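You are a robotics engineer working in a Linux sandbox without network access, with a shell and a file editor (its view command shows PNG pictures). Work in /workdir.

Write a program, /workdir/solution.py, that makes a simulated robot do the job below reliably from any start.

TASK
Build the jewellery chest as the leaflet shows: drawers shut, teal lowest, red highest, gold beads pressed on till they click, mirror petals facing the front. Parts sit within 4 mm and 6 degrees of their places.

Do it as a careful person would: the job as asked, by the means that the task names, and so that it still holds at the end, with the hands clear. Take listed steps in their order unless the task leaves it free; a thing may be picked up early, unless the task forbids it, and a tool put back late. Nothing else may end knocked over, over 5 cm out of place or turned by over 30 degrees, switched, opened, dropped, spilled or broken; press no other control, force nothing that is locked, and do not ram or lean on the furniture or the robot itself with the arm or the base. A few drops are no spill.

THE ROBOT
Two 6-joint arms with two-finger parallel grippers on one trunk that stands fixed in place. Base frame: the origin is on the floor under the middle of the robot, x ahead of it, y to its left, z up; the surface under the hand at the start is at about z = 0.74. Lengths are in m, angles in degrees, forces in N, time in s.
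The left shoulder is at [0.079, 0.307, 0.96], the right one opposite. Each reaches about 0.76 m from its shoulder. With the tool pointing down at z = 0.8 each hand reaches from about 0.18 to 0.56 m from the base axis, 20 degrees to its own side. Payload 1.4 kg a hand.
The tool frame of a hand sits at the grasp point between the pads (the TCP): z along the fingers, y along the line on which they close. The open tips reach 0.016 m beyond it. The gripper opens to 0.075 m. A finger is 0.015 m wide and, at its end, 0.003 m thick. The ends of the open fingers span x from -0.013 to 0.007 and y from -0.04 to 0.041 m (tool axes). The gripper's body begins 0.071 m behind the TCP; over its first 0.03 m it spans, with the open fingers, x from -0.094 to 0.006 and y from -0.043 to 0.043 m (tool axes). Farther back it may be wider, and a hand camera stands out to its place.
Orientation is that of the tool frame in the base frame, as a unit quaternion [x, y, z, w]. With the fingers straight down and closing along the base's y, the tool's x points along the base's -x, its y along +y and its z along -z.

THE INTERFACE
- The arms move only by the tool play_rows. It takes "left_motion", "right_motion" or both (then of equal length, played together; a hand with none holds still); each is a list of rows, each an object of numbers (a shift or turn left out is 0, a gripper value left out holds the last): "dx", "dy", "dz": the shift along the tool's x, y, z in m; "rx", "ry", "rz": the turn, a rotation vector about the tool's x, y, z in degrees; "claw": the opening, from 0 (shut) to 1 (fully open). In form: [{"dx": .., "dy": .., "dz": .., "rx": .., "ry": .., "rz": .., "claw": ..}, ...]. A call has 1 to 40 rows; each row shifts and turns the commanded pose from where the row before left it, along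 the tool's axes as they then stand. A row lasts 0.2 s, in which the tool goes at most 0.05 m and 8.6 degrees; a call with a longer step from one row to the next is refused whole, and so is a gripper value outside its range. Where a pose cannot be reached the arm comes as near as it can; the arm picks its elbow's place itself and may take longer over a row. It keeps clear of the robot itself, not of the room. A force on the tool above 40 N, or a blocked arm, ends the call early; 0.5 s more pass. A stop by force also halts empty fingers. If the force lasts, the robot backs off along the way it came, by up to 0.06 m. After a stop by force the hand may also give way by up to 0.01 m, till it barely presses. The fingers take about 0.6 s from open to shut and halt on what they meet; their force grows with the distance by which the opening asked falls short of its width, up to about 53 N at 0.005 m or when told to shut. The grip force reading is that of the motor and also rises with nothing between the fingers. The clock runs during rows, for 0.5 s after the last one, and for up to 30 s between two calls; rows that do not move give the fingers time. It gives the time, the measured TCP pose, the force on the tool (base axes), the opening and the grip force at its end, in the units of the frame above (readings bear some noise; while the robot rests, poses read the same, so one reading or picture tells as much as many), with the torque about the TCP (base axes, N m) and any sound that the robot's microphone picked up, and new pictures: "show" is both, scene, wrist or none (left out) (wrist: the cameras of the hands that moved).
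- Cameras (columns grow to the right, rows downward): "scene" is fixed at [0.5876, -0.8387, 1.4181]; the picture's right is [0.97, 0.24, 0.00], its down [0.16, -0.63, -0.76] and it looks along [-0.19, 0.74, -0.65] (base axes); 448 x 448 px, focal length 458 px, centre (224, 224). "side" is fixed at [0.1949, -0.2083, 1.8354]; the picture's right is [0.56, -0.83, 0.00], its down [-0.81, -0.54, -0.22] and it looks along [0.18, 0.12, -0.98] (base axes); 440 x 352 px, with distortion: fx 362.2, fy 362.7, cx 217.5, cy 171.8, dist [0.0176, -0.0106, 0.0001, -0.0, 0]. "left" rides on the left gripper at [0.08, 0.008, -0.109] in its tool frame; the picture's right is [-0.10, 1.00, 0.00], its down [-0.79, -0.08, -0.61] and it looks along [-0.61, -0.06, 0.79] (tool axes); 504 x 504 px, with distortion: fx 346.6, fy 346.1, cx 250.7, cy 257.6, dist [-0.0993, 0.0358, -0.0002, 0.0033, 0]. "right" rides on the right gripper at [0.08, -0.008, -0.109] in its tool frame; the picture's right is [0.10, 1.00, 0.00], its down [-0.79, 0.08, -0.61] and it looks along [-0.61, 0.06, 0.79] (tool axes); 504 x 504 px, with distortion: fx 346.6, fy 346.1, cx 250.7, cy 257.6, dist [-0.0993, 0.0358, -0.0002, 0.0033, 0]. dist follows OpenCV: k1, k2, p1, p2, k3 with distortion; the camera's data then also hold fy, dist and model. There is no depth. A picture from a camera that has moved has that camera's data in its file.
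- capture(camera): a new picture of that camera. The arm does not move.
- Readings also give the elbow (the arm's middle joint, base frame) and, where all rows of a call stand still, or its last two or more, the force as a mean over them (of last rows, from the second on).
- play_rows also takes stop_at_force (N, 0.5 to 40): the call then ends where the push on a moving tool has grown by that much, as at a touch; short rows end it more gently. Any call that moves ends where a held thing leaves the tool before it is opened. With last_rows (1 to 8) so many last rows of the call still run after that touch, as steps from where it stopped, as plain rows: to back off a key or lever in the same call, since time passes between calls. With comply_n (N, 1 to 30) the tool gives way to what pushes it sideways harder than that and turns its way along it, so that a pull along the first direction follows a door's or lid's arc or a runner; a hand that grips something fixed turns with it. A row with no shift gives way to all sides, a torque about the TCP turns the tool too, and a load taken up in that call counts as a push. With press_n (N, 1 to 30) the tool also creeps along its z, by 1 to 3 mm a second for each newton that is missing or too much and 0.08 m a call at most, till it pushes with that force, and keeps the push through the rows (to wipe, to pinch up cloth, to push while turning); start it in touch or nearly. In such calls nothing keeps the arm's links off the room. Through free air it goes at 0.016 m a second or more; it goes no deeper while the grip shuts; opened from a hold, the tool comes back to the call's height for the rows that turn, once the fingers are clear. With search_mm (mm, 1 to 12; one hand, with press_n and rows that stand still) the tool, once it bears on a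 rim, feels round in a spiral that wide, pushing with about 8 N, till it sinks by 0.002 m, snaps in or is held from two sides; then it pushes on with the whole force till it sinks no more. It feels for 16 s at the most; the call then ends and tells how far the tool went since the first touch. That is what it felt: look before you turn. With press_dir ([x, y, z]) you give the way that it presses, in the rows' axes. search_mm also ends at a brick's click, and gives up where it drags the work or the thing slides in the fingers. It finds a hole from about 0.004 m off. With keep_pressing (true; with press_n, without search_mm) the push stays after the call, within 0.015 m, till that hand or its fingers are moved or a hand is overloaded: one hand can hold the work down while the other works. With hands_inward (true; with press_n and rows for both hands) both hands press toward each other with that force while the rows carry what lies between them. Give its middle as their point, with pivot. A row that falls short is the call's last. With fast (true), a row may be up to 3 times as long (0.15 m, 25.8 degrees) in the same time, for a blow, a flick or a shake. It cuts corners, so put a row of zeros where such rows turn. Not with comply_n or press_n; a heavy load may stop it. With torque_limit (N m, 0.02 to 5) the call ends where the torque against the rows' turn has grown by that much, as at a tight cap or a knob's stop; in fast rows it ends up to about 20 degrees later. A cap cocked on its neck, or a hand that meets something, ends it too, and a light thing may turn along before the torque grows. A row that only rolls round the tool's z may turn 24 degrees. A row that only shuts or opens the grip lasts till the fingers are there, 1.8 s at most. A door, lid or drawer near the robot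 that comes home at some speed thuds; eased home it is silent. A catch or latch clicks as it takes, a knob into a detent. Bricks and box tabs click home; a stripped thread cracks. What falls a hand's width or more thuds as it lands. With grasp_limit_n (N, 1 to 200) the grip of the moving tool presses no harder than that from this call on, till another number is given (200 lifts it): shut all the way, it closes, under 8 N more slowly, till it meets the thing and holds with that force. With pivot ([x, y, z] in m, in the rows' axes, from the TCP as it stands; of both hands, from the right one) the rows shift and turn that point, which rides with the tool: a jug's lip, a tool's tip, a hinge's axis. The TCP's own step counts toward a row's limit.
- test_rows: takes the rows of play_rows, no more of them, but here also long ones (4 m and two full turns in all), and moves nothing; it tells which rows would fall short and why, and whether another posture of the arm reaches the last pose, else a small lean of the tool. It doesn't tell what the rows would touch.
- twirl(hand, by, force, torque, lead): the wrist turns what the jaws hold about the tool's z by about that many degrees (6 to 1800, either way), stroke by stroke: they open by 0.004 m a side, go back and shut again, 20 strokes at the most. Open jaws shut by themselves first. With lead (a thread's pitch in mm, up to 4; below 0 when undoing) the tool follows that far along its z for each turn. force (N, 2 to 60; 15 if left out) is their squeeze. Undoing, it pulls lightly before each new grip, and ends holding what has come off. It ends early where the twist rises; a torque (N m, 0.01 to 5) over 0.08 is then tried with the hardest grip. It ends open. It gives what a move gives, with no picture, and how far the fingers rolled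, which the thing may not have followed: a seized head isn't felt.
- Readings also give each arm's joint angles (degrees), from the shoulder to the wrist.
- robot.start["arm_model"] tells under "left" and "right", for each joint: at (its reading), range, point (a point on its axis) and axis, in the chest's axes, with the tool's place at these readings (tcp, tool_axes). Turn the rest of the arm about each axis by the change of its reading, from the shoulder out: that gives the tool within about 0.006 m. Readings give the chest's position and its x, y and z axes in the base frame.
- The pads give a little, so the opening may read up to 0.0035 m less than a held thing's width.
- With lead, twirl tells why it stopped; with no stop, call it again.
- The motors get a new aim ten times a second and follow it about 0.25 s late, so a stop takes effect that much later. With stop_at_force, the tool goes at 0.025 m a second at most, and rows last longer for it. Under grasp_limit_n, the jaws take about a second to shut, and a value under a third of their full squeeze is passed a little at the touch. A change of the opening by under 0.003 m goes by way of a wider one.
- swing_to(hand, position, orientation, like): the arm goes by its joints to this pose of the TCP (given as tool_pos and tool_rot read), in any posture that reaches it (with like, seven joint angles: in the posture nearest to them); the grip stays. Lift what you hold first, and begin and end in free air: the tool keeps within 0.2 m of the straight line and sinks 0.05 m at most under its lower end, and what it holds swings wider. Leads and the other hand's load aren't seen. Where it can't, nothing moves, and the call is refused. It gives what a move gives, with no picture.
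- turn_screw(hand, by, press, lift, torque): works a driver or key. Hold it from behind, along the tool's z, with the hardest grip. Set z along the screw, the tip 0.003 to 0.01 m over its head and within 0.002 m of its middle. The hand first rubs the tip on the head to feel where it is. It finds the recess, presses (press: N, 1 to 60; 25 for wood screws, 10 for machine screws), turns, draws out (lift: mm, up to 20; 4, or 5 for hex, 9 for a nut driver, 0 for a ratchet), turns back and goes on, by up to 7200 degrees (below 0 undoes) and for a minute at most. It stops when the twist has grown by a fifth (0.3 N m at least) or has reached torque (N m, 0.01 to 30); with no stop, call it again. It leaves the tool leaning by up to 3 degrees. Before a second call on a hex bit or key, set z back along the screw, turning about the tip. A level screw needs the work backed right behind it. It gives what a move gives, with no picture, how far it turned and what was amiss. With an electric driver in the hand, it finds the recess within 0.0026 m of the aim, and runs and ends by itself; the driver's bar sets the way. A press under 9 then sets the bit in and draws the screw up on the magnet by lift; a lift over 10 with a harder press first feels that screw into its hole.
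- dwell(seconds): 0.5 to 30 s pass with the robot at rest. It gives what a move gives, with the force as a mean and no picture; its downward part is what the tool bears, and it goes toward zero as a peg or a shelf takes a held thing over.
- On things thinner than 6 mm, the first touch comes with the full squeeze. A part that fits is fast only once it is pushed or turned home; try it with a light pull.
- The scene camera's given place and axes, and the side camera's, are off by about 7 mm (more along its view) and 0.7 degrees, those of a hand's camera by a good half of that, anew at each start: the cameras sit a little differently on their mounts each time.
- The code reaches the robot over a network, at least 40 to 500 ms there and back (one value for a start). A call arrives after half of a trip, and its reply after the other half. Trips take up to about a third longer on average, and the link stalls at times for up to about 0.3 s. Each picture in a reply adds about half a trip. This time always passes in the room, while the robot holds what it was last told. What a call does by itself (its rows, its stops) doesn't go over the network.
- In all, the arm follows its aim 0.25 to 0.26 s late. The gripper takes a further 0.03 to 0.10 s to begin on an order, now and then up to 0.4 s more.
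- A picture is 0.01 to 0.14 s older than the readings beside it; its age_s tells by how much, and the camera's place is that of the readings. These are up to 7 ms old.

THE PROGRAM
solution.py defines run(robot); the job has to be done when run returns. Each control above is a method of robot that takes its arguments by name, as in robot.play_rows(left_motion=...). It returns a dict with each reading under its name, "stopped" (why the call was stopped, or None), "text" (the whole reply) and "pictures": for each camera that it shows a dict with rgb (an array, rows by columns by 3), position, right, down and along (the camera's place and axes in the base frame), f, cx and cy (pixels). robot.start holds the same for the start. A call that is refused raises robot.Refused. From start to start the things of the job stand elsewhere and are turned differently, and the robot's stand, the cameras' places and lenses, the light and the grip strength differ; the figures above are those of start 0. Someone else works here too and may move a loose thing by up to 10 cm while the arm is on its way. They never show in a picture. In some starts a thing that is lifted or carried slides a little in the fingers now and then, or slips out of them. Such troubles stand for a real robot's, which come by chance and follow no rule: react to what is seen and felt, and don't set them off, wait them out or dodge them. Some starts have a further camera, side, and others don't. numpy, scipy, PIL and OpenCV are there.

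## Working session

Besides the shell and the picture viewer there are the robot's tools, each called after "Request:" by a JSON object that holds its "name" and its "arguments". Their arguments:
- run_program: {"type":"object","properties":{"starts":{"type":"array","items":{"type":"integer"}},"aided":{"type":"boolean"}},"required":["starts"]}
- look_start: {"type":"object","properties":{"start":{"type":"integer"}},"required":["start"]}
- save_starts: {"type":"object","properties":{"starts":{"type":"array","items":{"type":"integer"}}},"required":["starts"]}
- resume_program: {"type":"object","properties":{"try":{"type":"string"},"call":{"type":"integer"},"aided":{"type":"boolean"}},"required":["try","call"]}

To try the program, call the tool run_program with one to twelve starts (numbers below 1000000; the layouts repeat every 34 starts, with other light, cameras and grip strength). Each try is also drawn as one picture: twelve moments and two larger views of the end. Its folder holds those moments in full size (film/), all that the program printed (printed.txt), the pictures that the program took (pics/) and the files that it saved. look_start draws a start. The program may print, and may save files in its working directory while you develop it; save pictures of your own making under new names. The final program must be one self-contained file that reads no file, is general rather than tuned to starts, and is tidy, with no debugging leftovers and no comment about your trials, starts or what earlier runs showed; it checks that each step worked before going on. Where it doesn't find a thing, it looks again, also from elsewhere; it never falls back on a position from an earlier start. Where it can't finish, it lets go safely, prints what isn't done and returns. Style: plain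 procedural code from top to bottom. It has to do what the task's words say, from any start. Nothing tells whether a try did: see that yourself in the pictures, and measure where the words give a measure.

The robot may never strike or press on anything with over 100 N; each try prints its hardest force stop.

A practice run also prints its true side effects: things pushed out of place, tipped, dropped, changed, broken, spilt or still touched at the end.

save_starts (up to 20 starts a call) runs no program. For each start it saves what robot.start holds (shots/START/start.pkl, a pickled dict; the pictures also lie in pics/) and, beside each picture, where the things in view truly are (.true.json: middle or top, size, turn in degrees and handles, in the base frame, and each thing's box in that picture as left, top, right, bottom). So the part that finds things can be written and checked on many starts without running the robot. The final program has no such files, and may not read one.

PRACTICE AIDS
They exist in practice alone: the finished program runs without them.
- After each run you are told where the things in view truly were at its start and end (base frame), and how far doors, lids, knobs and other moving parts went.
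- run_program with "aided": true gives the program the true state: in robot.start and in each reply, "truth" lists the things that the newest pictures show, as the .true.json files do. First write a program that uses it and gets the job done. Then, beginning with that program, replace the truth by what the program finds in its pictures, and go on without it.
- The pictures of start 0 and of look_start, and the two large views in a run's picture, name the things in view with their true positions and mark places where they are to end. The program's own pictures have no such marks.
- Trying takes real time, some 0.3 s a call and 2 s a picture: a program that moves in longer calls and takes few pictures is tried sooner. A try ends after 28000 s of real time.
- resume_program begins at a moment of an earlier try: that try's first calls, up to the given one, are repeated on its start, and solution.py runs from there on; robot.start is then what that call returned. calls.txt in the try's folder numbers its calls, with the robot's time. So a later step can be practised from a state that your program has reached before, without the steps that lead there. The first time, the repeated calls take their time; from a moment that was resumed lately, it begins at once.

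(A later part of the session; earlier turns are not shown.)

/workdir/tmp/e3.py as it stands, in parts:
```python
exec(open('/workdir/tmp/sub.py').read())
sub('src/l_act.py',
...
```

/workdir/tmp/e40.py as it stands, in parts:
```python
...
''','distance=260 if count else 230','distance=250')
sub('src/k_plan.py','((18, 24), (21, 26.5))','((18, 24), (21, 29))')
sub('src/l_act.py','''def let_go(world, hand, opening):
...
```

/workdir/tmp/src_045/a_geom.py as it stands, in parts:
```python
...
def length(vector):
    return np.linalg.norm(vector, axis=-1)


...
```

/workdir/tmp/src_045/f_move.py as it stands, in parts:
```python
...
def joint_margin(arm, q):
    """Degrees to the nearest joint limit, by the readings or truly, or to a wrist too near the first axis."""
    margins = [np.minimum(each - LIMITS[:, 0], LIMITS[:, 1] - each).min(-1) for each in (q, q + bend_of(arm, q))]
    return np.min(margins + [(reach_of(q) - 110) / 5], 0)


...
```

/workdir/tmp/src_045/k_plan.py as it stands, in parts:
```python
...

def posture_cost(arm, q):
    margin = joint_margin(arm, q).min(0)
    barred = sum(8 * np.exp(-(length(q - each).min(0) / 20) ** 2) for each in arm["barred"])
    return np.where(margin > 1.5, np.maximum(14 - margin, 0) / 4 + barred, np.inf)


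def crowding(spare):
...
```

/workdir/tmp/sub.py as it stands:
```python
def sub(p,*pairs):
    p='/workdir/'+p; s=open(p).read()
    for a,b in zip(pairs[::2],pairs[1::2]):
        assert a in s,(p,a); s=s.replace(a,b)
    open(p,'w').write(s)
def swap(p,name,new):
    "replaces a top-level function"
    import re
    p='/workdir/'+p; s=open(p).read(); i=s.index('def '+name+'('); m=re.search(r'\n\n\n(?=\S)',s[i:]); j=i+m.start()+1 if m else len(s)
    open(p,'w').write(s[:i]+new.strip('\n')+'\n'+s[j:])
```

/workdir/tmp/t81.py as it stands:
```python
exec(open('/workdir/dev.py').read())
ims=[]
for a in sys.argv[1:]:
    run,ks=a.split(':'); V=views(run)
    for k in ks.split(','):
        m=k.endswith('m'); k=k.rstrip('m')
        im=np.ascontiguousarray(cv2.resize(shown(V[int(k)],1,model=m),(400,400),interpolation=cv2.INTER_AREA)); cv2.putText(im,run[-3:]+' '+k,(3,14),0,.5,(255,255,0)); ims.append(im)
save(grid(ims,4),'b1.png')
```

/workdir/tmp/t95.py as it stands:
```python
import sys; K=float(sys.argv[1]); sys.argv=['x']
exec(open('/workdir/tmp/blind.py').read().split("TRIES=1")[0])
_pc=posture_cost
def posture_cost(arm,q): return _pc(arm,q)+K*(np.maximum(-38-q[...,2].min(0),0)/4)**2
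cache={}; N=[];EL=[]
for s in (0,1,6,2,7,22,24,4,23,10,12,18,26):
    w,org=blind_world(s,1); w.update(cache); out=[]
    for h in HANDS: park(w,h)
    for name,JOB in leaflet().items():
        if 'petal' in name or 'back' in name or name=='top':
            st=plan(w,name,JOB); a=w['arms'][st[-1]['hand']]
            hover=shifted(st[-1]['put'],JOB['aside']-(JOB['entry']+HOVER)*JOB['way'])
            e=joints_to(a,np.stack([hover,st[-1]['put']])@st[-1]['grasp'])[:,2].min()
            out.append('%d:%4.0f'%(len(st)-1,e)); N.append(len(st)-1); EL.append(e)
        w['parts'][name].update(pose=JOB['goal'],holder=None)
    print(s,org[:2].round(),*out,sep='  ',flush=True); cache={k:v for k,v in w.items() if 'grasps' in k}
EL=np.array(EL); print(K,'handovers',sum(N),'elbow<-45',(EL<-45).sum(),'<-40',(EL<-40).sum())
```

```bash
cd /workdir && cat src/g_look.py src/j_survey.py src/m_run.py
```

```text
# ---------------------------------------------------------------- looking

LOCAL_DOUBT = np.diag([0.8, 0.8, 0.5, 0.1, 0.1, 0.15]) ** 2


def add_tones(world, view, ground):
    """How like each of the kit's colours each pixel is, judged against the colour of the board."""
    if ground is not None:
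        world[view["camera"] + " ground"] = ground
    tone = view["log"] - world.get(view["camera"] + " ground", np.median(view["log"], (0, 1))).astype(np.float32)
    light, warm, green = tone.mean(2), tone[..., 0] - tone[..., 2], tone[..., 1] - tone[..., ::2].mean(2)
    plain = ramp(np.abs(green - 0.03), 0.17, 0.11)
    card, grey = plain * ramp(warm, 0.28, 0.42), plain * ramp(light + 2.5 * warm, 0.12, 0.32) * ramp(warm, 0.42, 0.28)
    mottle = cv2.medianBlur(np.abs(light - cv2.GaussianBlur(light, (0, 0), 2)), 5)
    view["like"] = {"card": card, "marble": grey, "faced": card + grey,
                    "mirror": np.maximum(grey, plain * ramp(warm, 0.42, 0.28) * ramp(cv2.blur(mottle, (7, 7)), 0.025, 0.045)),
                    "white": ramp(light, 0.15, 0.4) * ramp(warm, 0.5, 0.35),
                    "gold": ramp(warm, 0.65, 0.82) * ramp(green, 0.08, 0.17),
                    "teal": ramp(green - warm, 0.18, 0.32) * ramp(green, 0.05, 0.11),
                    "purple": ramp(green, -0.09, -0.18) * ramp(warm, 0.35, 0.2),
                    "red": ramp(green, -0.1, -0.2) * ramp(warm, 0.25, 0.4)}


def ramp(values, low, high):
    return np.clip((values - low) / (high - low), 0, 1)


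def silhouette(view, bodies):
    """A picture that is 1 where the bodies show."""
    image = np.zeros(view["rgb"].shape[:2], np.float32)
    for shape, T in bodies:
        for piece in shape["pieces"]:
            corners = apply(T, piece)
            if ((corners - view["pose"][:3, 3]) @ view["pose"][:3, 2]).min() > 5:
                outline = cv2.convexHull(np.rint(8 * pixels_of(view, corners).clip(-3000, 3000)).astype(np.int32))
                cv2.fillConvexPoly(image, outline, 1, shift=3)
    return image


def on_board(view, pixels, margin):
    """Where these pixels' rays meet the plane of the board, and whether that is on the board."""
    rays, eye = rays_of(view, pixels) @ view["pose"][:3, :3].T, view["pose"][:3, 3]
    spots = eye + rays * eye[2] / np.maximum(-rays[:, 2:], 0.01)
    return spots, (np.abs(spots[:, :2] - BOARD_MIDDLE) - margin < BOARD_HALF).all(1)


def whole_squares(world, view, spread):
    """The shift of the camera by whole squares that puts the chest's marble and its jig where they show."""
    white, wood = view["like"]["white"], view["like"]["card"]
    standing = {name: (part["shape"], pose_of(world, name)) for name, part in world["parts"].items() if part["sure"]}
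    tops = {name: apply(T, shape["faces"][(shape["faces"][:, 1, 2] > 0.9) & (shape["face colours"] != "gold"), 0])
            for name, (shape, T) in standing.items()}
    marble = np.vstack([tops[name] for name in ("plinth", "top") if name in tops])
    around = np.array([[x, y, 0] for x in range(-95, 100, 6) for y in range(-100, 101, 6) if abs(x + 3) > 78 or abs(y) > 80], float)
    reach = np.arange(-np.ceil(3 * spread / GRID), np.ceil(3 * spread / GRID) + 1) * GRID
    shifts = np.array([[x, y, 0] for x in reach for y in reach])
    free = 1 - silhouette(view, view["hand"])
    scores = np.zeros(len(shifts))
    for points, image in ((marble, white), (tops["jig"], wood), (around, 1 - np.maximum(white, wood))):
        points = points[(np.abs(points[:, 1]) < 105) & ~hidden(points + Z, view["pose"][:3, 3], standing.values(), 0)]
        pixels = pixels_of(view, points - shifts[:, None])
        seen = in_picture(view, pixels) * sample(free, pixels)
        scores += (seen * (2 * sample(image, pixels) - 1)).sum(1) / max(len(points), 1)
    second, best = np.argsort(scores)[-2:]
    return shifts[best] if scores[best] > 0.8 and scores[best] > scores[second] + 0.3 else None


def place_view(world, view, T):
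    """Takes T for the camera's pose, and with that for the pose of its hand."""
    arm = world["arms"][view["camera"]]
    arm["local"] = T @ inverse(true_camera(arm, arm["q"])[0])
    view.update(pose=T, hand=hand_bodies(tool_at(arm), arm["gap"])[:3])


def screens_in(world, view, but=()):
    return view["hand"] + arm_bodies(world["arms"][OTHER[view["camera"]]]) + part_bodies(world, but)


def take_picture(world, hand):
    arm = world["arms"][hand]
    view = new_view(world["robot"].capture(camera=hand)["pictures"][hand])
    camera, A = true_camera(arm, arm["q"])
    view.update(camera=hand, placed=False, doubt=A @ arm["doubt"] @ A.T + LOCAL_DOUBT)
    place_view(world, view, arm["local"] @ camera)
    return view


def pose_on_board(world, view, spread):
    """The camera's pose by the board's grid, with its weight matrix, or None.  The view's own pose is off by about the spread."""
    pixels, normals = pale_lines(view)
    spots, keep = on_board(view, pixels, 2 * spread[:2])
    keep[keep] = ~hidden(spots[keep], view["pose"][:3, 3], screens_in(world, view) if spread[:2].max() < 10 else view["hand"], 1.0)
    pixels, normals = pixels[keep], normals[keep]
    found = grid_fit(view, pixels, normals, view["pose"], (max(2, spread[2]), max(0.4, spread[3:].max())))
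    add_tones(world, view, np.median(sample(view["log"], pixels + 3.5 * normals), 0) if found else None)
    if found and spread[:2].max() > 4:
        hand = [(shape, found[0] @ inverse(view["pose"]) @ T) for shape, T in view["hand"]]
        shift = whole_squares(world, dict(view, pose=found[0], hand=hand), spread[:2].max())
        return None if shift is None else (shifted(found[0], shift), found[1])
    return found


def look(world, hand):
    """A picture from this hand, placed by the board's grid; what that shows corrects the arm's model."""
    arm, view = world["arms"][hand], take_picture(world, hand)
    found = pose_on_board(world, view, np.sqrt(np.diag(view["doubt"])))
    if found:
        camera, seen, weight = true_camera(arm, arm["q"])[0], found[0], found[1] / 4 + 1e-6 * np.eye(6)
        miss = difference(seen, camera)
        if miss @ np.linalg.solve(np.linalg.inv(weight) + view["doubt"], miss) < 120:
            arm["sightings"].append((arm["q"], seen, np.linalg.inv(np.linalg.inv(weight) + LOCAL_DOUBT)))
            learn_errors(arm)
            view.update(placed=True, doubt=np.linalg.inv(weight + np.linalg.inv(view["doubt"])))
            place_view(world, view, nudged(camera, view["doubt"] @ weight @ miss))
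    return view


def viewpoint(world, hand, targets, heading=None, steep=55, distance=190, but=(), wanted=22, athwart=np.zeros(3), along=None):
    """Joint angles from which this hand's camera sees each group of points, as nearly as wished.

    It may be wished to look athwart one direction and along another, either way."""
    arm, targets = world["arms"][hand], np.array(targets, float, ndmin=3)
    middle, base = targets.mean((0, 1)), true_base(arm)[:3, 3]
    natural = np.degrees(np.arctan2(middle[1] - base[1], middle[0] - base[0]))
    azimuth, elevation, far, aside, above = world["chance"].uniform((-110, 0, 0, -25, 0), (110, 88, 0.8, 25, 26), (6000, 5)).T
    azimuth, towards = natural + azimuth, (turn((natural + azimuth)[:, None] * Z) @ turn(elevation[:, None] * Y))[..., 0]
    tools = pose(R=hand_turn(azimuth + aside, 52 + above - elevation))
    eyes = middle - distance * np.exp(far)[:, None] * towards
    tools = shifted(tools, eyes - (tools @ arm["camera"])[:, :3, 3])
    q, seen = joints_to(arm, tools), apply(inverse(tools @ arm["camera"])[:, None], targets)
    across, down = np.moveaxis(seen[..., :2] / seen[..., 2:], -1, 0)
    in_view = (np.abs(across) < np.where(down < -0.13, 0.68, 0.24)) & (down > -0.68) & (down < 0.4)
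    cost = (abs(azimuth - (natural if heading is None else heading)) / 40 + abs(elevation - steep) / 25 + 4 * far + abs(above - 14) / 30
            + 6 * (towards @ athwart) ** 2 + np.maximum(12 - joint_margin(arm, q), 0) / 8)
    if along is not None:
        cost += 8 * np.maximum(0.7 - np.abs(towards @ along), 0)
    least = cost + 10 * (1 - in_view.mean(2)).sum(1)
    usable = np.nonzero(joint_margin(arm, q) > 2)[0]
    usable, screens = usable[np.argsort(least[usable])][:3000], part_bodies(world, but) + arm_bodies(world["arms"][OTHER[hand]])
    best = np.inf, None
    for batch in np.split(usable, range(100, len(usable), 100)):
        if len(batch) == 0 or least[batch[0]] > best[0] - 3 * len(targets):
            break
        for i in batch[free_room(world, hand, q[batch], 75, enough=wanted + 5, stride=7) > wanted + 2][:30]:
            shows = in_view[i] & ~hidden(targets.reshape(-1, 3), eyes[i], screens, -0.5).reshape(in_view[i].shape)
            total = cost[i] + 10 * (1 - shows.mean(1)).sum()
            if total < best[0] and free_room(world, hand, q[[i]], 75)[0] > wanted:
                best = total, q[i]
    return best[1]


def outline_near(world, names, spot):
    """Some points on these parts' edges, mostly near the spot."""
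    points = np.vstack([apply(pose_of(world, name), world["parts"][name]["shape"]["edges"][:, 0]) for name in names])
    near = np.exp(-length(points - spot) / 30)
    return world["chance"].choice(points, 30, p=near / near.sum())


def look_at(world, hand, targets, **wishes):
    goal = viewpoint(world, hand, targets, **wishes)
    return look(world, hand) if goal is not None and travel(world, hand, goal, claw=75) else None


# ---------------------------------------------------------------- getting one's bearings

def measure_seat(arm, picture):
    """Where the camera sits on the hand, from the open fingertips in its picture."""
    tips = new_shape([piece for side in (-1, 1) for piece in finger_pieces(side, arm["gap"])[:2]], step=1.5)
    tips.update({key: tips[key][tips["edges"][:, 0, 2] > -20] for key in ("edges", "edge colours")})
    view = dict(new_view(picture), pose=arm["camera"])
    T, support = fit_bodies([(view, [])], [(tips, np.eye(4))], np.diag([4.0, 4, 4, 0, 0, 0]) ** 2)
    if support > 0.45:
        arm["usual"][SEAT][:3] = arm["error"][SEAT][:3] = -T[:3, 3]
        arm["spread"][SEAT][:3] = 0.3


def survey(world):
    """Finds the board with each hand's camera, and takes a first measure of each arm's errors."""
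    for hand in HANDS:
        measure_seat(world["arms"][hand], world["robot"].start["pictures"][hand])
        resync(world, hand)
    for hand in ("right", "left"):
        arm, other, side = world["arms"][hand], world["arms"][OTHER[hand]], 1 if hand == "left" else -1
        park(world, OTHER[hand])
        for x, y in ((0, 0), (0, 120 * side), (-60, -100 * side), (60, 0), (-60, 220 * side)):
            if not arm["sightings"]:
                look_at(world, hand, (x, y, 22), steep=55, distance=330)
        if not arm["sightings"]:
            return False
        if not other["sightings"]:
            for k in (12, 13, 17):
                other["usual"][k] = other["error"][k] = arm["error"][k]
            other["spread"][12:14] = 20
            other["doubt"] = np.diag(other["spread"] ** 2)
        look_at(world, hand, (0, 0, 22), heading=-70 * side, steep=55, distance=230)
        look_at(world, hand, (0, 0, 22), heading=0, steep=40, distance=220)
    return True


def follow_board(world, hand):
    """Looks whether the board has been moved, and if so takes the work frame along.  Tells whether it has."""
    goal, fixed = viewpoint(world, hand, box((-90, -58, 0), (-85, 85), (10,)), steep=55, distance=300), ("jig", "plinth")
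    if goal is None or not travel(world, hand, goal, claw=75):
        return False
    view = take_picture(world, hand)
    found = pose_on_board(world, view, np.array([35, 35, 2, 0.4, 0.4, 2.5]))
    moved = found[0] @ inverse(view["pose"]) if found else np.eye(4)
    if length(moved[:2, 3]) < 6:
        return False
    sight = dict(view, pose=found[0]), [(shape, moved @ T) for shape, T in view["hand"]] + part_bodies(world, fixed)
    if fit_bodies([sight], [(SHAPES[name], np.eye(4)) for name in fixed], view["doubt"])[1] < 0.55:
        return False
    moved = part_pose(moved[:3, 3] * (1, 1, 0), turn_of(moved)[2])
    for arm in world["arms"].values():
        arm.update(board=arm["board"] @ inverse(moved), local=np.eye(4),
                   sightings=[(q, moved @ seen, weight) for q, seen, weight in arm["sightings"]])
    return True


# ---------------------------------------------------------------- the leaflet's steps

TRIES = 15


def new_job(goal, way, entry, mouth, on, **more):
    """The part enters the mouth along the way, and is home at the goal after `entry` mm.

    It is aimed at the parts that it goes `on`, which may stand off by their `play`, and checked `against` some.
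    It waits `aside` of its way, comes in with a `lift`, is guided from the `throat` on, and let go up to
    `short` of home.  `push` is the spot on it, and the gap between the fingers, for pressing it home, which `tips` the chest
    unless that is held down."""
    return {"goal": goal, "way": way, "entry": entry, "mouth": np.array(mouth, float), "on": on, "against": on,
            "play": (1, 1, 0.3, 0.2, 0.2, 1), "aside": np.zeros(3), "lift": 0, "throat": 4.5, "short": 0,
            "push": None, "snaps": False, "tips": False, **more}


def leaflet():
    walls = ["plinth", "first side panel", "second side panel", "back panel"]
    jobs = {"first side panel": new_job(part_pose((1.5, 44, 22)), -Z, 15, (1.5, 44, 22), walls[:1]),
            "second side panel": new_job(part_pose((1.5, -44, 22), 180), -Z, 15, (1.5, -44, 22), walls[:2]),
            "back panel": new_job(part_pose((37, 0, 22), -90), -Z, 15, (37, 0, 22), walls[:3], aside=16 * X),
            "top": new_job(part_pose((2.5, 0, 130.5)), -Z, 7, (2.5, 0, 137.5), walls, push=((-8, 0, 11), 0))}
    for k, (colour, short) in enumerate((("teal", 35), ("purple", 35), ("red", 15))):
        jobs[colour + " drawer"] = new_job(part_pose((-36.5, 0, 22 + 36 * k)), X, 66.5, (-36.5, 0, 38 + 36 * k), walls + ["top"],
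                                           aside=(8 * X + 10 * Z) * (k < 2), short=short, push=((-5, 0, 16.5), 18), throat=10.5, lift=0.7)
    for k, (name, colour) in enumerate((("first", "teal"), ("second", "purple"), ("third", "red"))):
        jobs[name + " bead"] = new_job(pose((-49, 0, 38.5 + 36 * k), turn(-90 * Y)), X, 9.5, (-51, 0, 38.5 + 36 * k), [colour + " drawer"],
                                       against=walls + ["top"], play=(1.5, 1.2, 0.6, 0.5, 0.5, 1), aside=12 * Z, push=((0, 0, 7.5), 0),
                                       throat=6.7, snaps=True, tips=k > 0)
    for name, y in (("first short petal", -36.5), ("second short petal", 36.5), ("tall petal", 0)):
        jobs[name] = new_job(part_pose((20.5, y, 152.5), -90), -Z, 10.5, (20.5, y, 152.5), ["top"])
    return jobs


def seat(world, name, job, goal):
    """Checks that a part that was let go is home.  Where it isn't, presses it on, or else looks at it from elsewhere."""
    part = world["parts"][name]
    for count, allowed in enumerate((1.5, 2, 3.2, 3.2) if job["push"] else (3.2, 3.2, 3.5)):
        if count and job["push"] and not press(world, name, job):
            break
        if count and not job["push"]:
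            part["pose"], world["watcher"] = goal, None
        short = inspect(world, name, job, goal)
        if short is None:
            break
        if short < allowed and (world["snapped"] or not job["snaps"] or allowed > 3):
            part["pose"] = goal
            return True
    part["sure"] = False
    return False


def mount(world, name, job):
    """Brings one part to its place, beginning anew from where it is after each mishap."""
    part, world["snapped"] = world["parts"][name], False
    for _ in range(TRIES):
        if not (still_held(world, name) or part["sure"] or find(world, name)):
            return False
        steps = plan(world, name, job)
        if steps is None:
            if not drag(world, name, job):
                return False
            continue
        part["tried"] += steps
        if (part["holder"] or pick(world, name, steps[0])) and all(hand_over(world, name, step) for step in steps[1:]):
            if "put" not in steps[-1]:
                set_down(world, name, job)
                continue
            goal = pose(job["goal"][:3, 3], steps[-1]["put"][:3, :3])
            if put(world, name, job, goal) and seat(world, name, job, goal):
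                return True
    return False


def run(robot):
    world, jobs = new_world(robot), leaflet()
    if survey(world):
        for name in [*STREWN, *jobs]:
            if not world["parts"][name]["sure"]:
                find(world, name)
        for name in list(jobs):
            if not mount(world, name, jobs[name]):
                break
            del jobs[name]
    for hand in HANDS:
        for name in held_by(world, hand):
            set_down(world, name)
        park(world, hand)
    print("Not done: " + ", ".join(jobs) if jobs else "The chest is built.")
```

```bash
cd /workdir && cat > tmp/e1.py <<'EOF'
exec(open('/workdir/tmp/sub.py').read())
swap('src/k_plan.py','posture_cost','''def posture_cost(arm, q):
    """The cost of working in these postures: near the joints' ends, where the arm was stopped before, or with a nearly straight elbow."""
    margin, stretch = joint_margin(arm, q).min(0), np.maximum(-36 - q[..., 2].min(0), 0)
    barred = sum(8 * np.exp(-(length(q - each).min(0) / 20) ** 2) for each in arm["barred"])
    return np.where(margin > 1.5, np.maximum(14 - margin, 0) / 4 + barred + (stretch / 4) ** 2, np.inf)
''')
EOF
python tmp/e1.py; grep -n -A7 "def posture_cost" src/k_plan.py; (time OMP_NUM_THREADS=1 python tmp/t95.py 0) 2>&1 | tail -20
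```

```text
62:def posture_cost(arm, q):
63-    """The cost of working in these postures: near the joints' ends, where the arm was stopped before, or with a nearly straight elbow."""
64-    margin, stretch = joint_margin(arm, q).min(0), np.maximum(-36 - q[..., 2].min(0), 0)
65-    barred = sum(8 * np.exp(-(length(q - each).min(0) / 20) ** 2) for each in arm["barred"])
66-    return np.where(margin > 1.5, np.maximum(14 - margin, 0) / 4 + barred + (stretch / 4) ** 2, np.inf)
67-
68-
69-def crowding(spare):
0  [ 503. -150.]  2: -47  2:  -6  0: -14  0: -25  0: -38
1  [ 453. -100.]  2: -30  3: -18  0: -31  0: -18  2: -23
6  [ 453. -150.]  0: -18  3: -14  0: -25  0:  -8  0: -23
2  [ 503. -100.]  2: -47  2:  -5  0: -20  0: -40  2: -34
7  [503. -50.]  2: -18  1:  21  0: -32  0: -21  0: -40
22  [503.   0.]  2: -30  1:   8  2: -13  2: -29  2: -36
24  [503.  50.]  2: -16  2:  22  2: -30  0: -30  2: -33
4  [ 553. -150.]  2: -17  2:  -3  0: -36  0: -15  2: -43
23  [553. -50.]  2: -36  1:  11  2: -24  2: -35  0: -43
10  [553.   0.]  2: -22  1:  -2  2: -36  2: -37  0: -40
12  [553. 100.]  2: -25  1: -15  2: -37  0: -12  2: -29
18  [503.   0.]  2: -30  2:   9  2: -37  2: -12  0: -36
26  [503. -50.]  2: -20  1:  22  0: -30  0: -19  0: -19
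0.0 handovers 78 elbow<-45 2 <-40 6

real	1m17.255s
user	1m9.510s
sys	0m7.700s
```

```bash
cd /workdir && python tmp/t81.py 045_start330:73,74,76,89 && W=150 ./lg 045_start330 "===== first short" 40 | head -60; ls runs/044_start288* | head; cat src/e_parts.py
```

```text
1067 ===== first short petal
1067 plan first short petal 2.1s [('left', -1, 0, 44, 0.3, 0.0, -1.0, 5), ('right', 7, 0, 0, -1.0, 0.0, -0.0, 5), ('left', -7, 0, 34, 1.0, 0.0, -0.3, 
1067 > pick first short petal
 1077 look#72 l  [-1.4 -0.7 -0.6 -0.1 0 -0.2]
 1077 fit 72 short [0.5 0.1 -0.1 0.3 -0.2 0.2] 0.85
  1090 claw left 0.00 -> 6.30
1092 > hand_over first short petal
 1099 !! stopped in row 7 (left hand): the held thing left the tool; the commanded pose is now the measured one ['stopped in row 7 (left hand): the he
 1099 travel FAILED left
1099 < hand_over False 
1099 > find first short petal
 1101 look#73 l  [-0.8 -0.4 -0.7 0.1 0 -0.2]
 1101 fit 73 short [-1.2 8.3 0 0 0 4.8] 0.50
 1101 fit 73 short [-0.2 -8.6 0.7 -2.2 -2.7 -3] 0.34
 1101 fit 73 short [3.7 -4.9 0 0 0 6.7] 0.39
 1101 fit 73 short [3.2 -4.4 1.3 -8.1 1.2 3.2] 0.43
 1101 fit 73 short [-1 -9.3 0 0 0 5.1] 0.37
 1101 fit 73 short [3.5 -8.4 2.4 -5.8 -1.7 0.3] 0.45
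 1101 fit 73 short [6.3 -7.5 0 0 0 -9.1] 0.40
 1101 fit 73 short [3.2 -7.1 1 -0.9 -0.9 -8.4] 0.42
 1101 fit 73 short [-1.8 -0.4 0 0 0 4.4] 0.50
 1101 fit 73 short [2.5 1.1 -0.3 9.4 4.8 0.7] 0.48
 1112 look#74 r  [0.8 0.1 0.6 -0.1 0.1 0]
 1112 fit 74 short [1.8 2.2 0 0 0 -4] 0.56
 1112 fit 74 short [2.9 -0.5 0.9 -5.4 -0.3 -6.8] 0.63
 1112 fit 74 short [2.4 1.1 0 0 0 -3] 0.53
 1112 fit 74 short [2.9 0.5 0.1 -3.2 0.4 -1] 0.54
 1123 look#75 l  [-0.4 0.8 -0.7 -0.1 0 0.1]
 1123 fit 75 short [1.2 2.2 0 0 0 1.9] 0.17
 1123 fit 75 short [1.8 2.5 -0.6 -0.5 0.5 -2.3] 0.10
 1123 fit 75 short [3.9 9.3 0 0 0 7.1] 0.43
 1123 fit 75 short [2.1 11 0.9 1.3 1.4 -0.7] 0.42
 1123 fit 75 short [-5.6 -8.5 0 0 0 3.1] 0.35
 1123 fit 75 short [-4.8 -10.3 -1.8 0.8 -2.5 1] 0.34
 1123 fit 75 short [-1.8 6 0 0 0 -3.9] 0.22
 1123 fit 75 short [-1.7 5.3 -1.4 1.6 0.8 -4.7] 0.24
 1127 look#76 l  [-0.7 -0.5 -0.9 0 -0.1 -0.2]
 1127 fit 76 short [0.7 -8.2 0 0 0 -5.6] 0.51
 1127 fit 76 short [0.7 -7.2 1.1 -7.3 -1.9 -4.5] 0.53
 1127 fit 76 short [3.8 -7.4 0 0 0 1.3] 0.39
calls.txt
check.pkl
film
film.png
log.txt
pics
printed.txt
solution.py
views.pkl


# ---------------------------------------------------------------- the kit and the hands

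def jig_shape():
    arms = (((53, 64), (41, 70)), ((35, 53), (59, 70)))
    return new_shape([("card", box(a * np.array(x), b * np.array(y), (0, 10))) for x, y in arms for a in (-1, 1) for b in (-1, 1)]
                     + [("card", box((2, 52), (122, 264), (0, 17))), ("card", box((-129, -97), (122, 264), (0, 13)))])


def plinth_shape():
    slots = [((-13.5, 16.5), (41.35, 46.65)), ((-13.5, 16.5), (-46.65, -41.35)), ((34.35, 39.65), (-15, 15))]
    return new_shape([("marble", box((-52, 52), (-58, 58), (0, 22)))], [("slot", box(x, y, (21.95, 22.05))) for x, y in slots])


def tab(half, root, tip):
    """A tab that tapers on all sides towards its tip."""
    return "card", np.vstack([box((-half, half), (-2.4, 2.4), (root, tip + 3 * np.sign(root - tip))),
                              box((1.7 - half, half - 1.7), (-0.5, 0.5), (tip,))])


def panel_shape(half, runners):
    pieces = [("faced", box((-half, half), (-2.5, 2.5), (0, 108.5))), tab(14.5, 0, -15), tab(14.5, 108.5, 115.5)]
    return new_shape(pieces + [("card", box((-31, 31), (-9.5, -2.5), (z - 4, z))) for z in runners])


def top_shape():
    return new_shape([("marble", box((-47, 47), (-55, 55), (0, 11))), ("gold", box((9, 27), (-50, 50), (11, 22)))],
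                     [("slot", box((15.25, 20.75), (y - 6.5, y + 6.5), (21.95, 22.05))) for y in (-36.5, 0, 36.5)])


def peg_piece(sides):
    return "card", apply(pose((-5, 0, 16.5), turn(-Y * 90)), lathed([(3, 0), (3.15, 7.1), (2, 8.6)], sides))


def drawer_shape(colour):
    sides = [np.array([[x, side * y, z] for x, y in ((0, 37), (0, 40), (63, 40), (66.5, 37.5), (66.5, 37)) for z in (0.5, 30.5)])
             for side in (-1, 1)]
    return new_shape([(colour, box((-5, 0), (-45, 45), (0, 33))), ("card", box((63.5, 66.5), (-37, 37), (0.5, 30.5))),
                      ("card", box((0, 63.5), (-37, 37), (0.5, 3.5))), peg_piece(8)] + [("card", side) for side in sides])


def petal_shape(scale):
    outline = scale * np.array([(10, 0), (15, 2.5), (18.5, 6.5), (20.5, 12.5), (21.3, 20), (20.5, 31.5), (18, 41.5),
                                (13.5, 51.5), (7, 61.5), (0.3, 69)])
    return new_shape([("mirror", plate(outline, (-3, 2.5))), tab(6, 0, -10.5)])


def finger_pieces(side, gap=0):
    """From sections of (height, far side, thickness); the side towards the camera is straight."""
    sections = [np.array([[x, side * (y + gap / 2), z] for x in (far, 6.3) for y in (0, thick)])
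                for z, far, thick in ((16, -5, 1.6), (-3, -20, 5), (-23, -36, 11), (-42, -58, 20), (-60, -88, 23))]
    return [("hand", np.vstack(pair)) for pair in zip(sections[:-1], sections[1:])]


SHAPES = {
    "jig": jig_shape(), "plinth": plinth_shape(), "side": panel_shape(38, (36, 72)), "back": panel_shape(40.5, ()),
    "top": top_shape(), "teal": drawer_shape("teal"), "purple": drawer_shape("purple"), "red": drawer_shape("red"),
    "bead": new_shape([("gold", lathed([(7.6, -7.5), (8.85, -6), (8.85, 3.3), (5.8, 7.5)]))],
                      [("slot", lathed([(3.2, -7.55), (3.2, -7.45)]))], step=1.2),
    "tall": petal_shape(1.0), "short": petal_shape(0.66),
}
PEG = new_shape([peg_piece(12)], step=1)
FINGERS = {side: new_shape(finger_pieces(side), step=3.5) for side in (-1, 1)}
PALM = new_shape([("hand", box((-94, 8), (-44, 44), (-82, -60))), ("hand", box((-78, -10), (-33, 33), (-200, -82)))], step=7)
MOUNT = new_shape([("hand", box((-10, 76), (-13, 13), (-124, -112))), ("hand", box((76, 104), (-20, 20), (-130, -101)))], step=6)

FOREARM = new_shape([("hand", np.vstack([box((-35, 30), (-36, 36), (-35, 75)), box((215, 280), (-36, 36), (25, 95))]))], step=9)
WRIST = new_shape([("hand", box((0, 108), (-36, 36), (-35, 92)))], step=8)
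TRUNK = new_shape([("hand", box((-200, 100), (-425, 425), (-175, -100))), ("hand", box((-200, 0), (-130, 130), (-300, 800)))]
                  + [("hand", box((-90, 90), (y - 90, y + 90), (-100, 30))) for y in (-300, 300)], step=100)
TABLE = new_shape([("card", box((-230, 500), (-700, 700), (-60, 0))),
                   ("card", np.vstack([box((122, 390), (-340, 340), (0,)), box((240, 330), (-340, 340), (262,))]))], step=100)

# Where the kit is laid out: kind, place and turn.  Each part is looked for before it is touched.
LAYOUT = {
    "jig": ("jig", (0, 0, 0), 0), "plinth": ("plinth", (0, 0, 0), 0),
    "first side panel": ("side", (27, 135, 17.5), 0), "second side panel": ("side", (27, 193, 17.5), 0),
    "back panel": ("back", (27, 251, 17.5), 0),
    "tall petal": ("tall", (-113, 135, 13), 0), "first short petal": ("short", (-113, 193, 13), 0),
    "second short petal": ("short", (-113, 251, 13), 0),
    "teal drawer": ("teal", (-128, -165, 0), 0), "purple drawer": ("purple", (2, -165, 0), 0), "red drawer": ("red", (2, -295, 0), 0),
}
# The parts that lie about freely, and where the search for them begins.
STREWN = {"top": ("top", (-30, 380, 0), 0), "first bead": ("bead", (-108, -265, 7.5), 0),
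          "second bead": ("bead", (-108, -315, 7.5), 0), "third bead": ("bead", (-108, -365, 7.5), 0)}
```

View /workdir/tmp/b1.png

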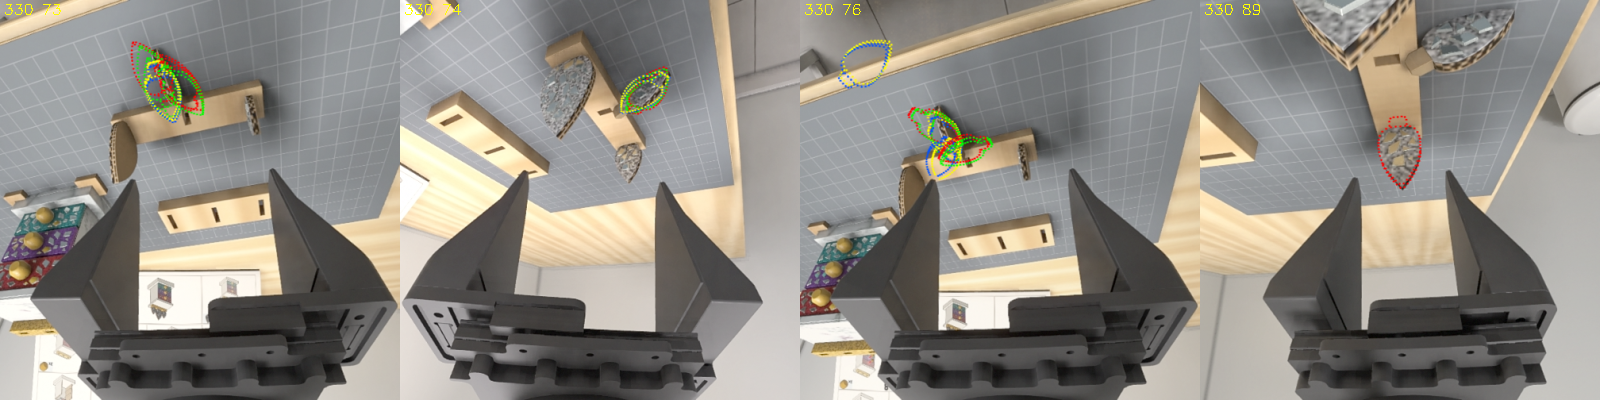

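```bash
cd /workdir && grep -n "left the tool" -A70 runs/044_start288*/log.txt | grep -E "look#|!!|> |< " | cut -c1-110 | head -30; cat src/d_shape.py; cat tmp/x40.py; cat tmp/x40s.py
```

```text
212: 423 !! stopped in row 9 (right hand): the held thing left the tool; the commanded pose is now the measure
214-423 < put False 
215-423 > find back panel
216- 429 look#31 r  [-0.7 0.6 -0.3 0 -0.1 0]
234-429 > drag back panel
235-429 < drag False 


# ---------------------------------------------------------------- shapes made of convex pieces

def box(x, y, z):
    return np.array([[a, b, c] for a in x for b in y for c in z], float)


def plate(outline, y):
    """An outline of (half width, height) pairs, mirrored in x, between two values of y."""
    return np.array([[side * half, b, z] for half, z in outline for side in (-1, 1) for b in y], float)


def lathed(outline, sides=16):
    """An outline of (radius, height) pairs, turned about z."""
    angles = np.arange(sides) * 2 * np.pi / sides
    return np.array([[r * np.cos(a), r * np.sin(a), z] for r, z in outline for a in angles])


def spaced(a, b, step):
    count = max(1, int(round(length(b - a) / step)))
    return a + (np.arange(count)[:, None] + 0.5) / count * (b - a)


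def colour_of(colour, normal):
    """A piece that is "faced" is so on its two broad sides, one with a "mirror" on its front; the rest is plain card."""
    return "card" if {"faced": abs(normal[1]), "mirror": -normal[1]}.get(colour, 1) < 0.9 else colour


def new_shape(pieces, marks=(), step=3.0):
    """Planes, edge points and face points of (colour, corners) pieces; marks are openings on faces.

    A row of edges holds a point, the edge's direction, and the normals of the two faces there."""
    planes, edges, faces = [], [], []
    for colour, corners in list(pieces) + list(marks):
        hull = ConvexHull(corners)
        normals, own = hull.equations[:, :3], np.unique(hull.equations.round(5) + 0.0, axis=0)
        planes.append(own)
        for i, triangle in enumerate(hull.simplices):
            for k, j in enumerate(hull.neighbors[i]):
                a, b = corners[np.delete(triangle, k)]
                if j > i and normals[i] @ normals[j] < 0.999 and length(b - a) > 0.8:
                    colours = [colour_of(colour, normal) for normal in normals[[i, j]]]
                    edges += [(len(planes) - 1, colours, [p, unit(b - a), normals[i], normals[j]]) for p in spaced(a, b, step)]
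        for plane in own if len(planes) <= len(pieces) else []:
            rim = corners[np.abs(corners @ plane[:3] + plane[3]) < 0.01]
            u = unit(rim[1] - rim[0])
            axes = np.array([u, cross(plane[:3], u)])
            low, high = ((rim - rim[0]) @ axes.T).min(0), ((rim - rim[0]) @ axes.T).max(0)
            spots = np.stack(np.meshgrid(*[spaced(low[[k]], high[[k]], 2 * step) for k in (0, 1)]), -1).reshape(-1, 2)
            spots = rim[0] + spots @ axes
            spots = spots[(spots @ own[:, :3].T + own[:, 3]).max(1) < 0.01]
            faces += [(colour_of(colour, plane), [p, plane[:3]]) for p in (spots if len(spots) else [rim.mean(0)])]
    most = max(map(len, planes))
    corners = np.vstack([corners for _, corners in pieces])
    shape = {"planes": np.array([np.resize(own, (most, 4)) for own in planes[:len(pieces)]]),
             "pieces": [each for _, each in pieces], "corners": corners, "low": corners.min(0), "high": corners.max(0)}
    owner, colours, edges = (np.array(column) for column in zip(*edges))
    across = 0.3 * (edges[:, 2] - edges[:, 3])
    bare = np.minimum(distance_to(shape, edges[:, 0] + across), distance_to(shape, edges[:, 0] - across)) > 0.001
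    bare |= (owner >= len(pieces)) & (distance_to(shape, edges[:, 0]) > 0.01)
    shape["edges"], shape["edge colours"] = edges[bare], colours[bare]
    colours, faces = (np.array(column) for column in zip(*faces))
    bare = distance_to(shape, faces[:, 0] + 0.2 * faces[:, 1]) > 0.1
    shape["faces"], shape["face colours"] = faces[bare], colours[bare]
    shape["skin"] = np.vstack([corners, shape["edges"][::2, 0], shape["faces"][::2, 0]])
    return shape


def centre_of(shape):
    return shape["faces"][:, 0].mean(0)


def distance_to(shape, points):
    """At least this far are points, given in the shape's frame, from it; below zero inside."""
    planes = shape["planes"]
    heights = points @ planes[..., :3].reshape(-1, 3).T + planes[..., 3].ravel()
    return heights.reshape((len(points),) + planes.shape[:2]).max(2).min(1)


def clearance(points, bodies, enough=30.0):
    """Each point's distance from the nearest of the (shape, pose) bodies, up to `enough`."""
    flat = points.reshape(-1, 3)
    gaps, low, high = np.full(len(flat), float(enough)), flat.min(0), flat.max(0)
    for shape, T in bodies:
        corners = apply(T, shape["corners"])
        if (corners.min(0) - enough < high).all() and (corners.max(0) + enough > low).all():
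            near = np.nonzero(((flat > corners.min(0) - enough) & (flat < corners.max(0) + enough)).all(1))[0]
            gaps[near] = np.minimum(gaps[near], distance_to(shape, apply(inverse(T), flat[near])))
    return gaps.reshape(points.shape[:-1])


def hidden(points, eye, bodies, margin):
    """Which of the points the bodies, grown by the margin, hide from the eye."""
    blocked, rays = np.zeros(len(points), bool), unit(points - eye)
    for shape, T in bodies:
        middle, radius = apply(T, (shape["low"] + shape["high"]) / 2) - eye, length(shape["high"] - shape["low"]) / 2
        near = np.nonzero(~blocked & (length(cross(rays, middle)) < radius + 5))[0]
        normals, offsets = shape["planes"][..., :3], shape["planes"][..., 3] - margin
        here = np.tensordot(apply(inverse(T), points[near]), normals, (1, 2)) + offsets
        there = normals @ apply(inverse(T), eye) + offsets
        share = here / np.where(here == there, 1e-9, here - there)
        enter = np.where(here > 0, np.where(there < 0, share, 2), 0).max(2)
        leave = np.where((here <= 0) & (there > 0), share, 1).min(2)
        blocked[near] = (enter < leave).any(1)
    return blocked
def run(robot):
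    world=new_world(robot); out=open('x.txt','w')
    for h in HANDS: resync(world,h); park(world,h)
    arm=world['arms']['right']; hand='right'
    def tip(T): return apply(tool_at(arm),12*Z)-apply(T,12*Z)
    def lead_of(T,way): 
        a,b=joints_to(arm,shifted(T,np.outer([-8,0],way))); return FRICTION*np.where(b-a>-0.02,1,-1)
    for q,way,up in (([49,41,23,-24,-43,29],X,130),([46,20,67,-53,-46,15],X,110),([64,47,33,-82,-63,3],X,90),([34,26,62,-55,-28,18],X,130),([40,20,20,30,-20,10],-Z,60),([45,25,35,-30,-40,30],-Z,40)):
        T=shifted(tool_at(arm,np.array(q,float)),up*Z); T[2,3]=max(T[2,3],190)
        print('posture',joints_to(arm,T).round(),travel(world,hand,joints_to(arm,shifted(T,-22*way)),0),file=out)
        arrive(world,hand,shifted(T,-22*way),way,6,3); lead=lead_of(T,way)
        for rep in range(3):
            for mode in 'ABC':
                arrive(world,hand,shifted(T,-6*way),way,8,1.2); res=[tip(T)]
                if mode=='A':
                    start,end=joints_to(arm,shifted(T,np.outer([-6,9.2],way)))
                    drawn=paced(arm,np.array([arm['aim'],start+arm['bias']-1.8*lead]),14)
                    forth=np.linspace(start,end,4)+arm['bias']+lead
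                    play(world,hand,np.vstack([drawn,drawn[-1]])); res.append(tip(T))
                    play(world,hand,forth[:2]); res.append(tip(T))
                if mode=='B':
                    for xs in ([-4,-2,0],[2]):
                        play(world,hand,joints_to(arm,shifted(T,np.outer(xs,way)))+arm['bias']+lead); res.append(tip(T))
                if mode=='C':
                    c=np.zeros(3)
                    for x in (-4,-2,0,2):
                        play(world,hand,[joints_to(arm,shifted(T,x*way+c))+arm['bias']+lead]); res.append(tip(T)); c-=0.8*(tip(T)-x*way)
                print(mode,*[brief(r) for r in res],file=out,flush=True)
import sys,glob,re,numpy as np
np.set_printoptions(precision=2,suppress=True)
for f in sorted(glob.glob(f'runs/{sys.argv[1]}*/x.txt')):
    R={}; k=-1
    for l in open(f):
        if l.startswith('posture'): k+=1; continue
        v=np.array([[float(x) for x in g.split()] for g in re.findall(r'\[(.*?)\]',l)])
        R.setdefault((k<4,l[0]),[]).append(np.linalg.norm(v[:,1:] if k<4 else v[:,:2],axis=1))
    for key in sorted(R): print(f,key,'rms',np.sqrt((np.array(R[key])**2).mean(0)),'max',np.max(R[key],0))
```

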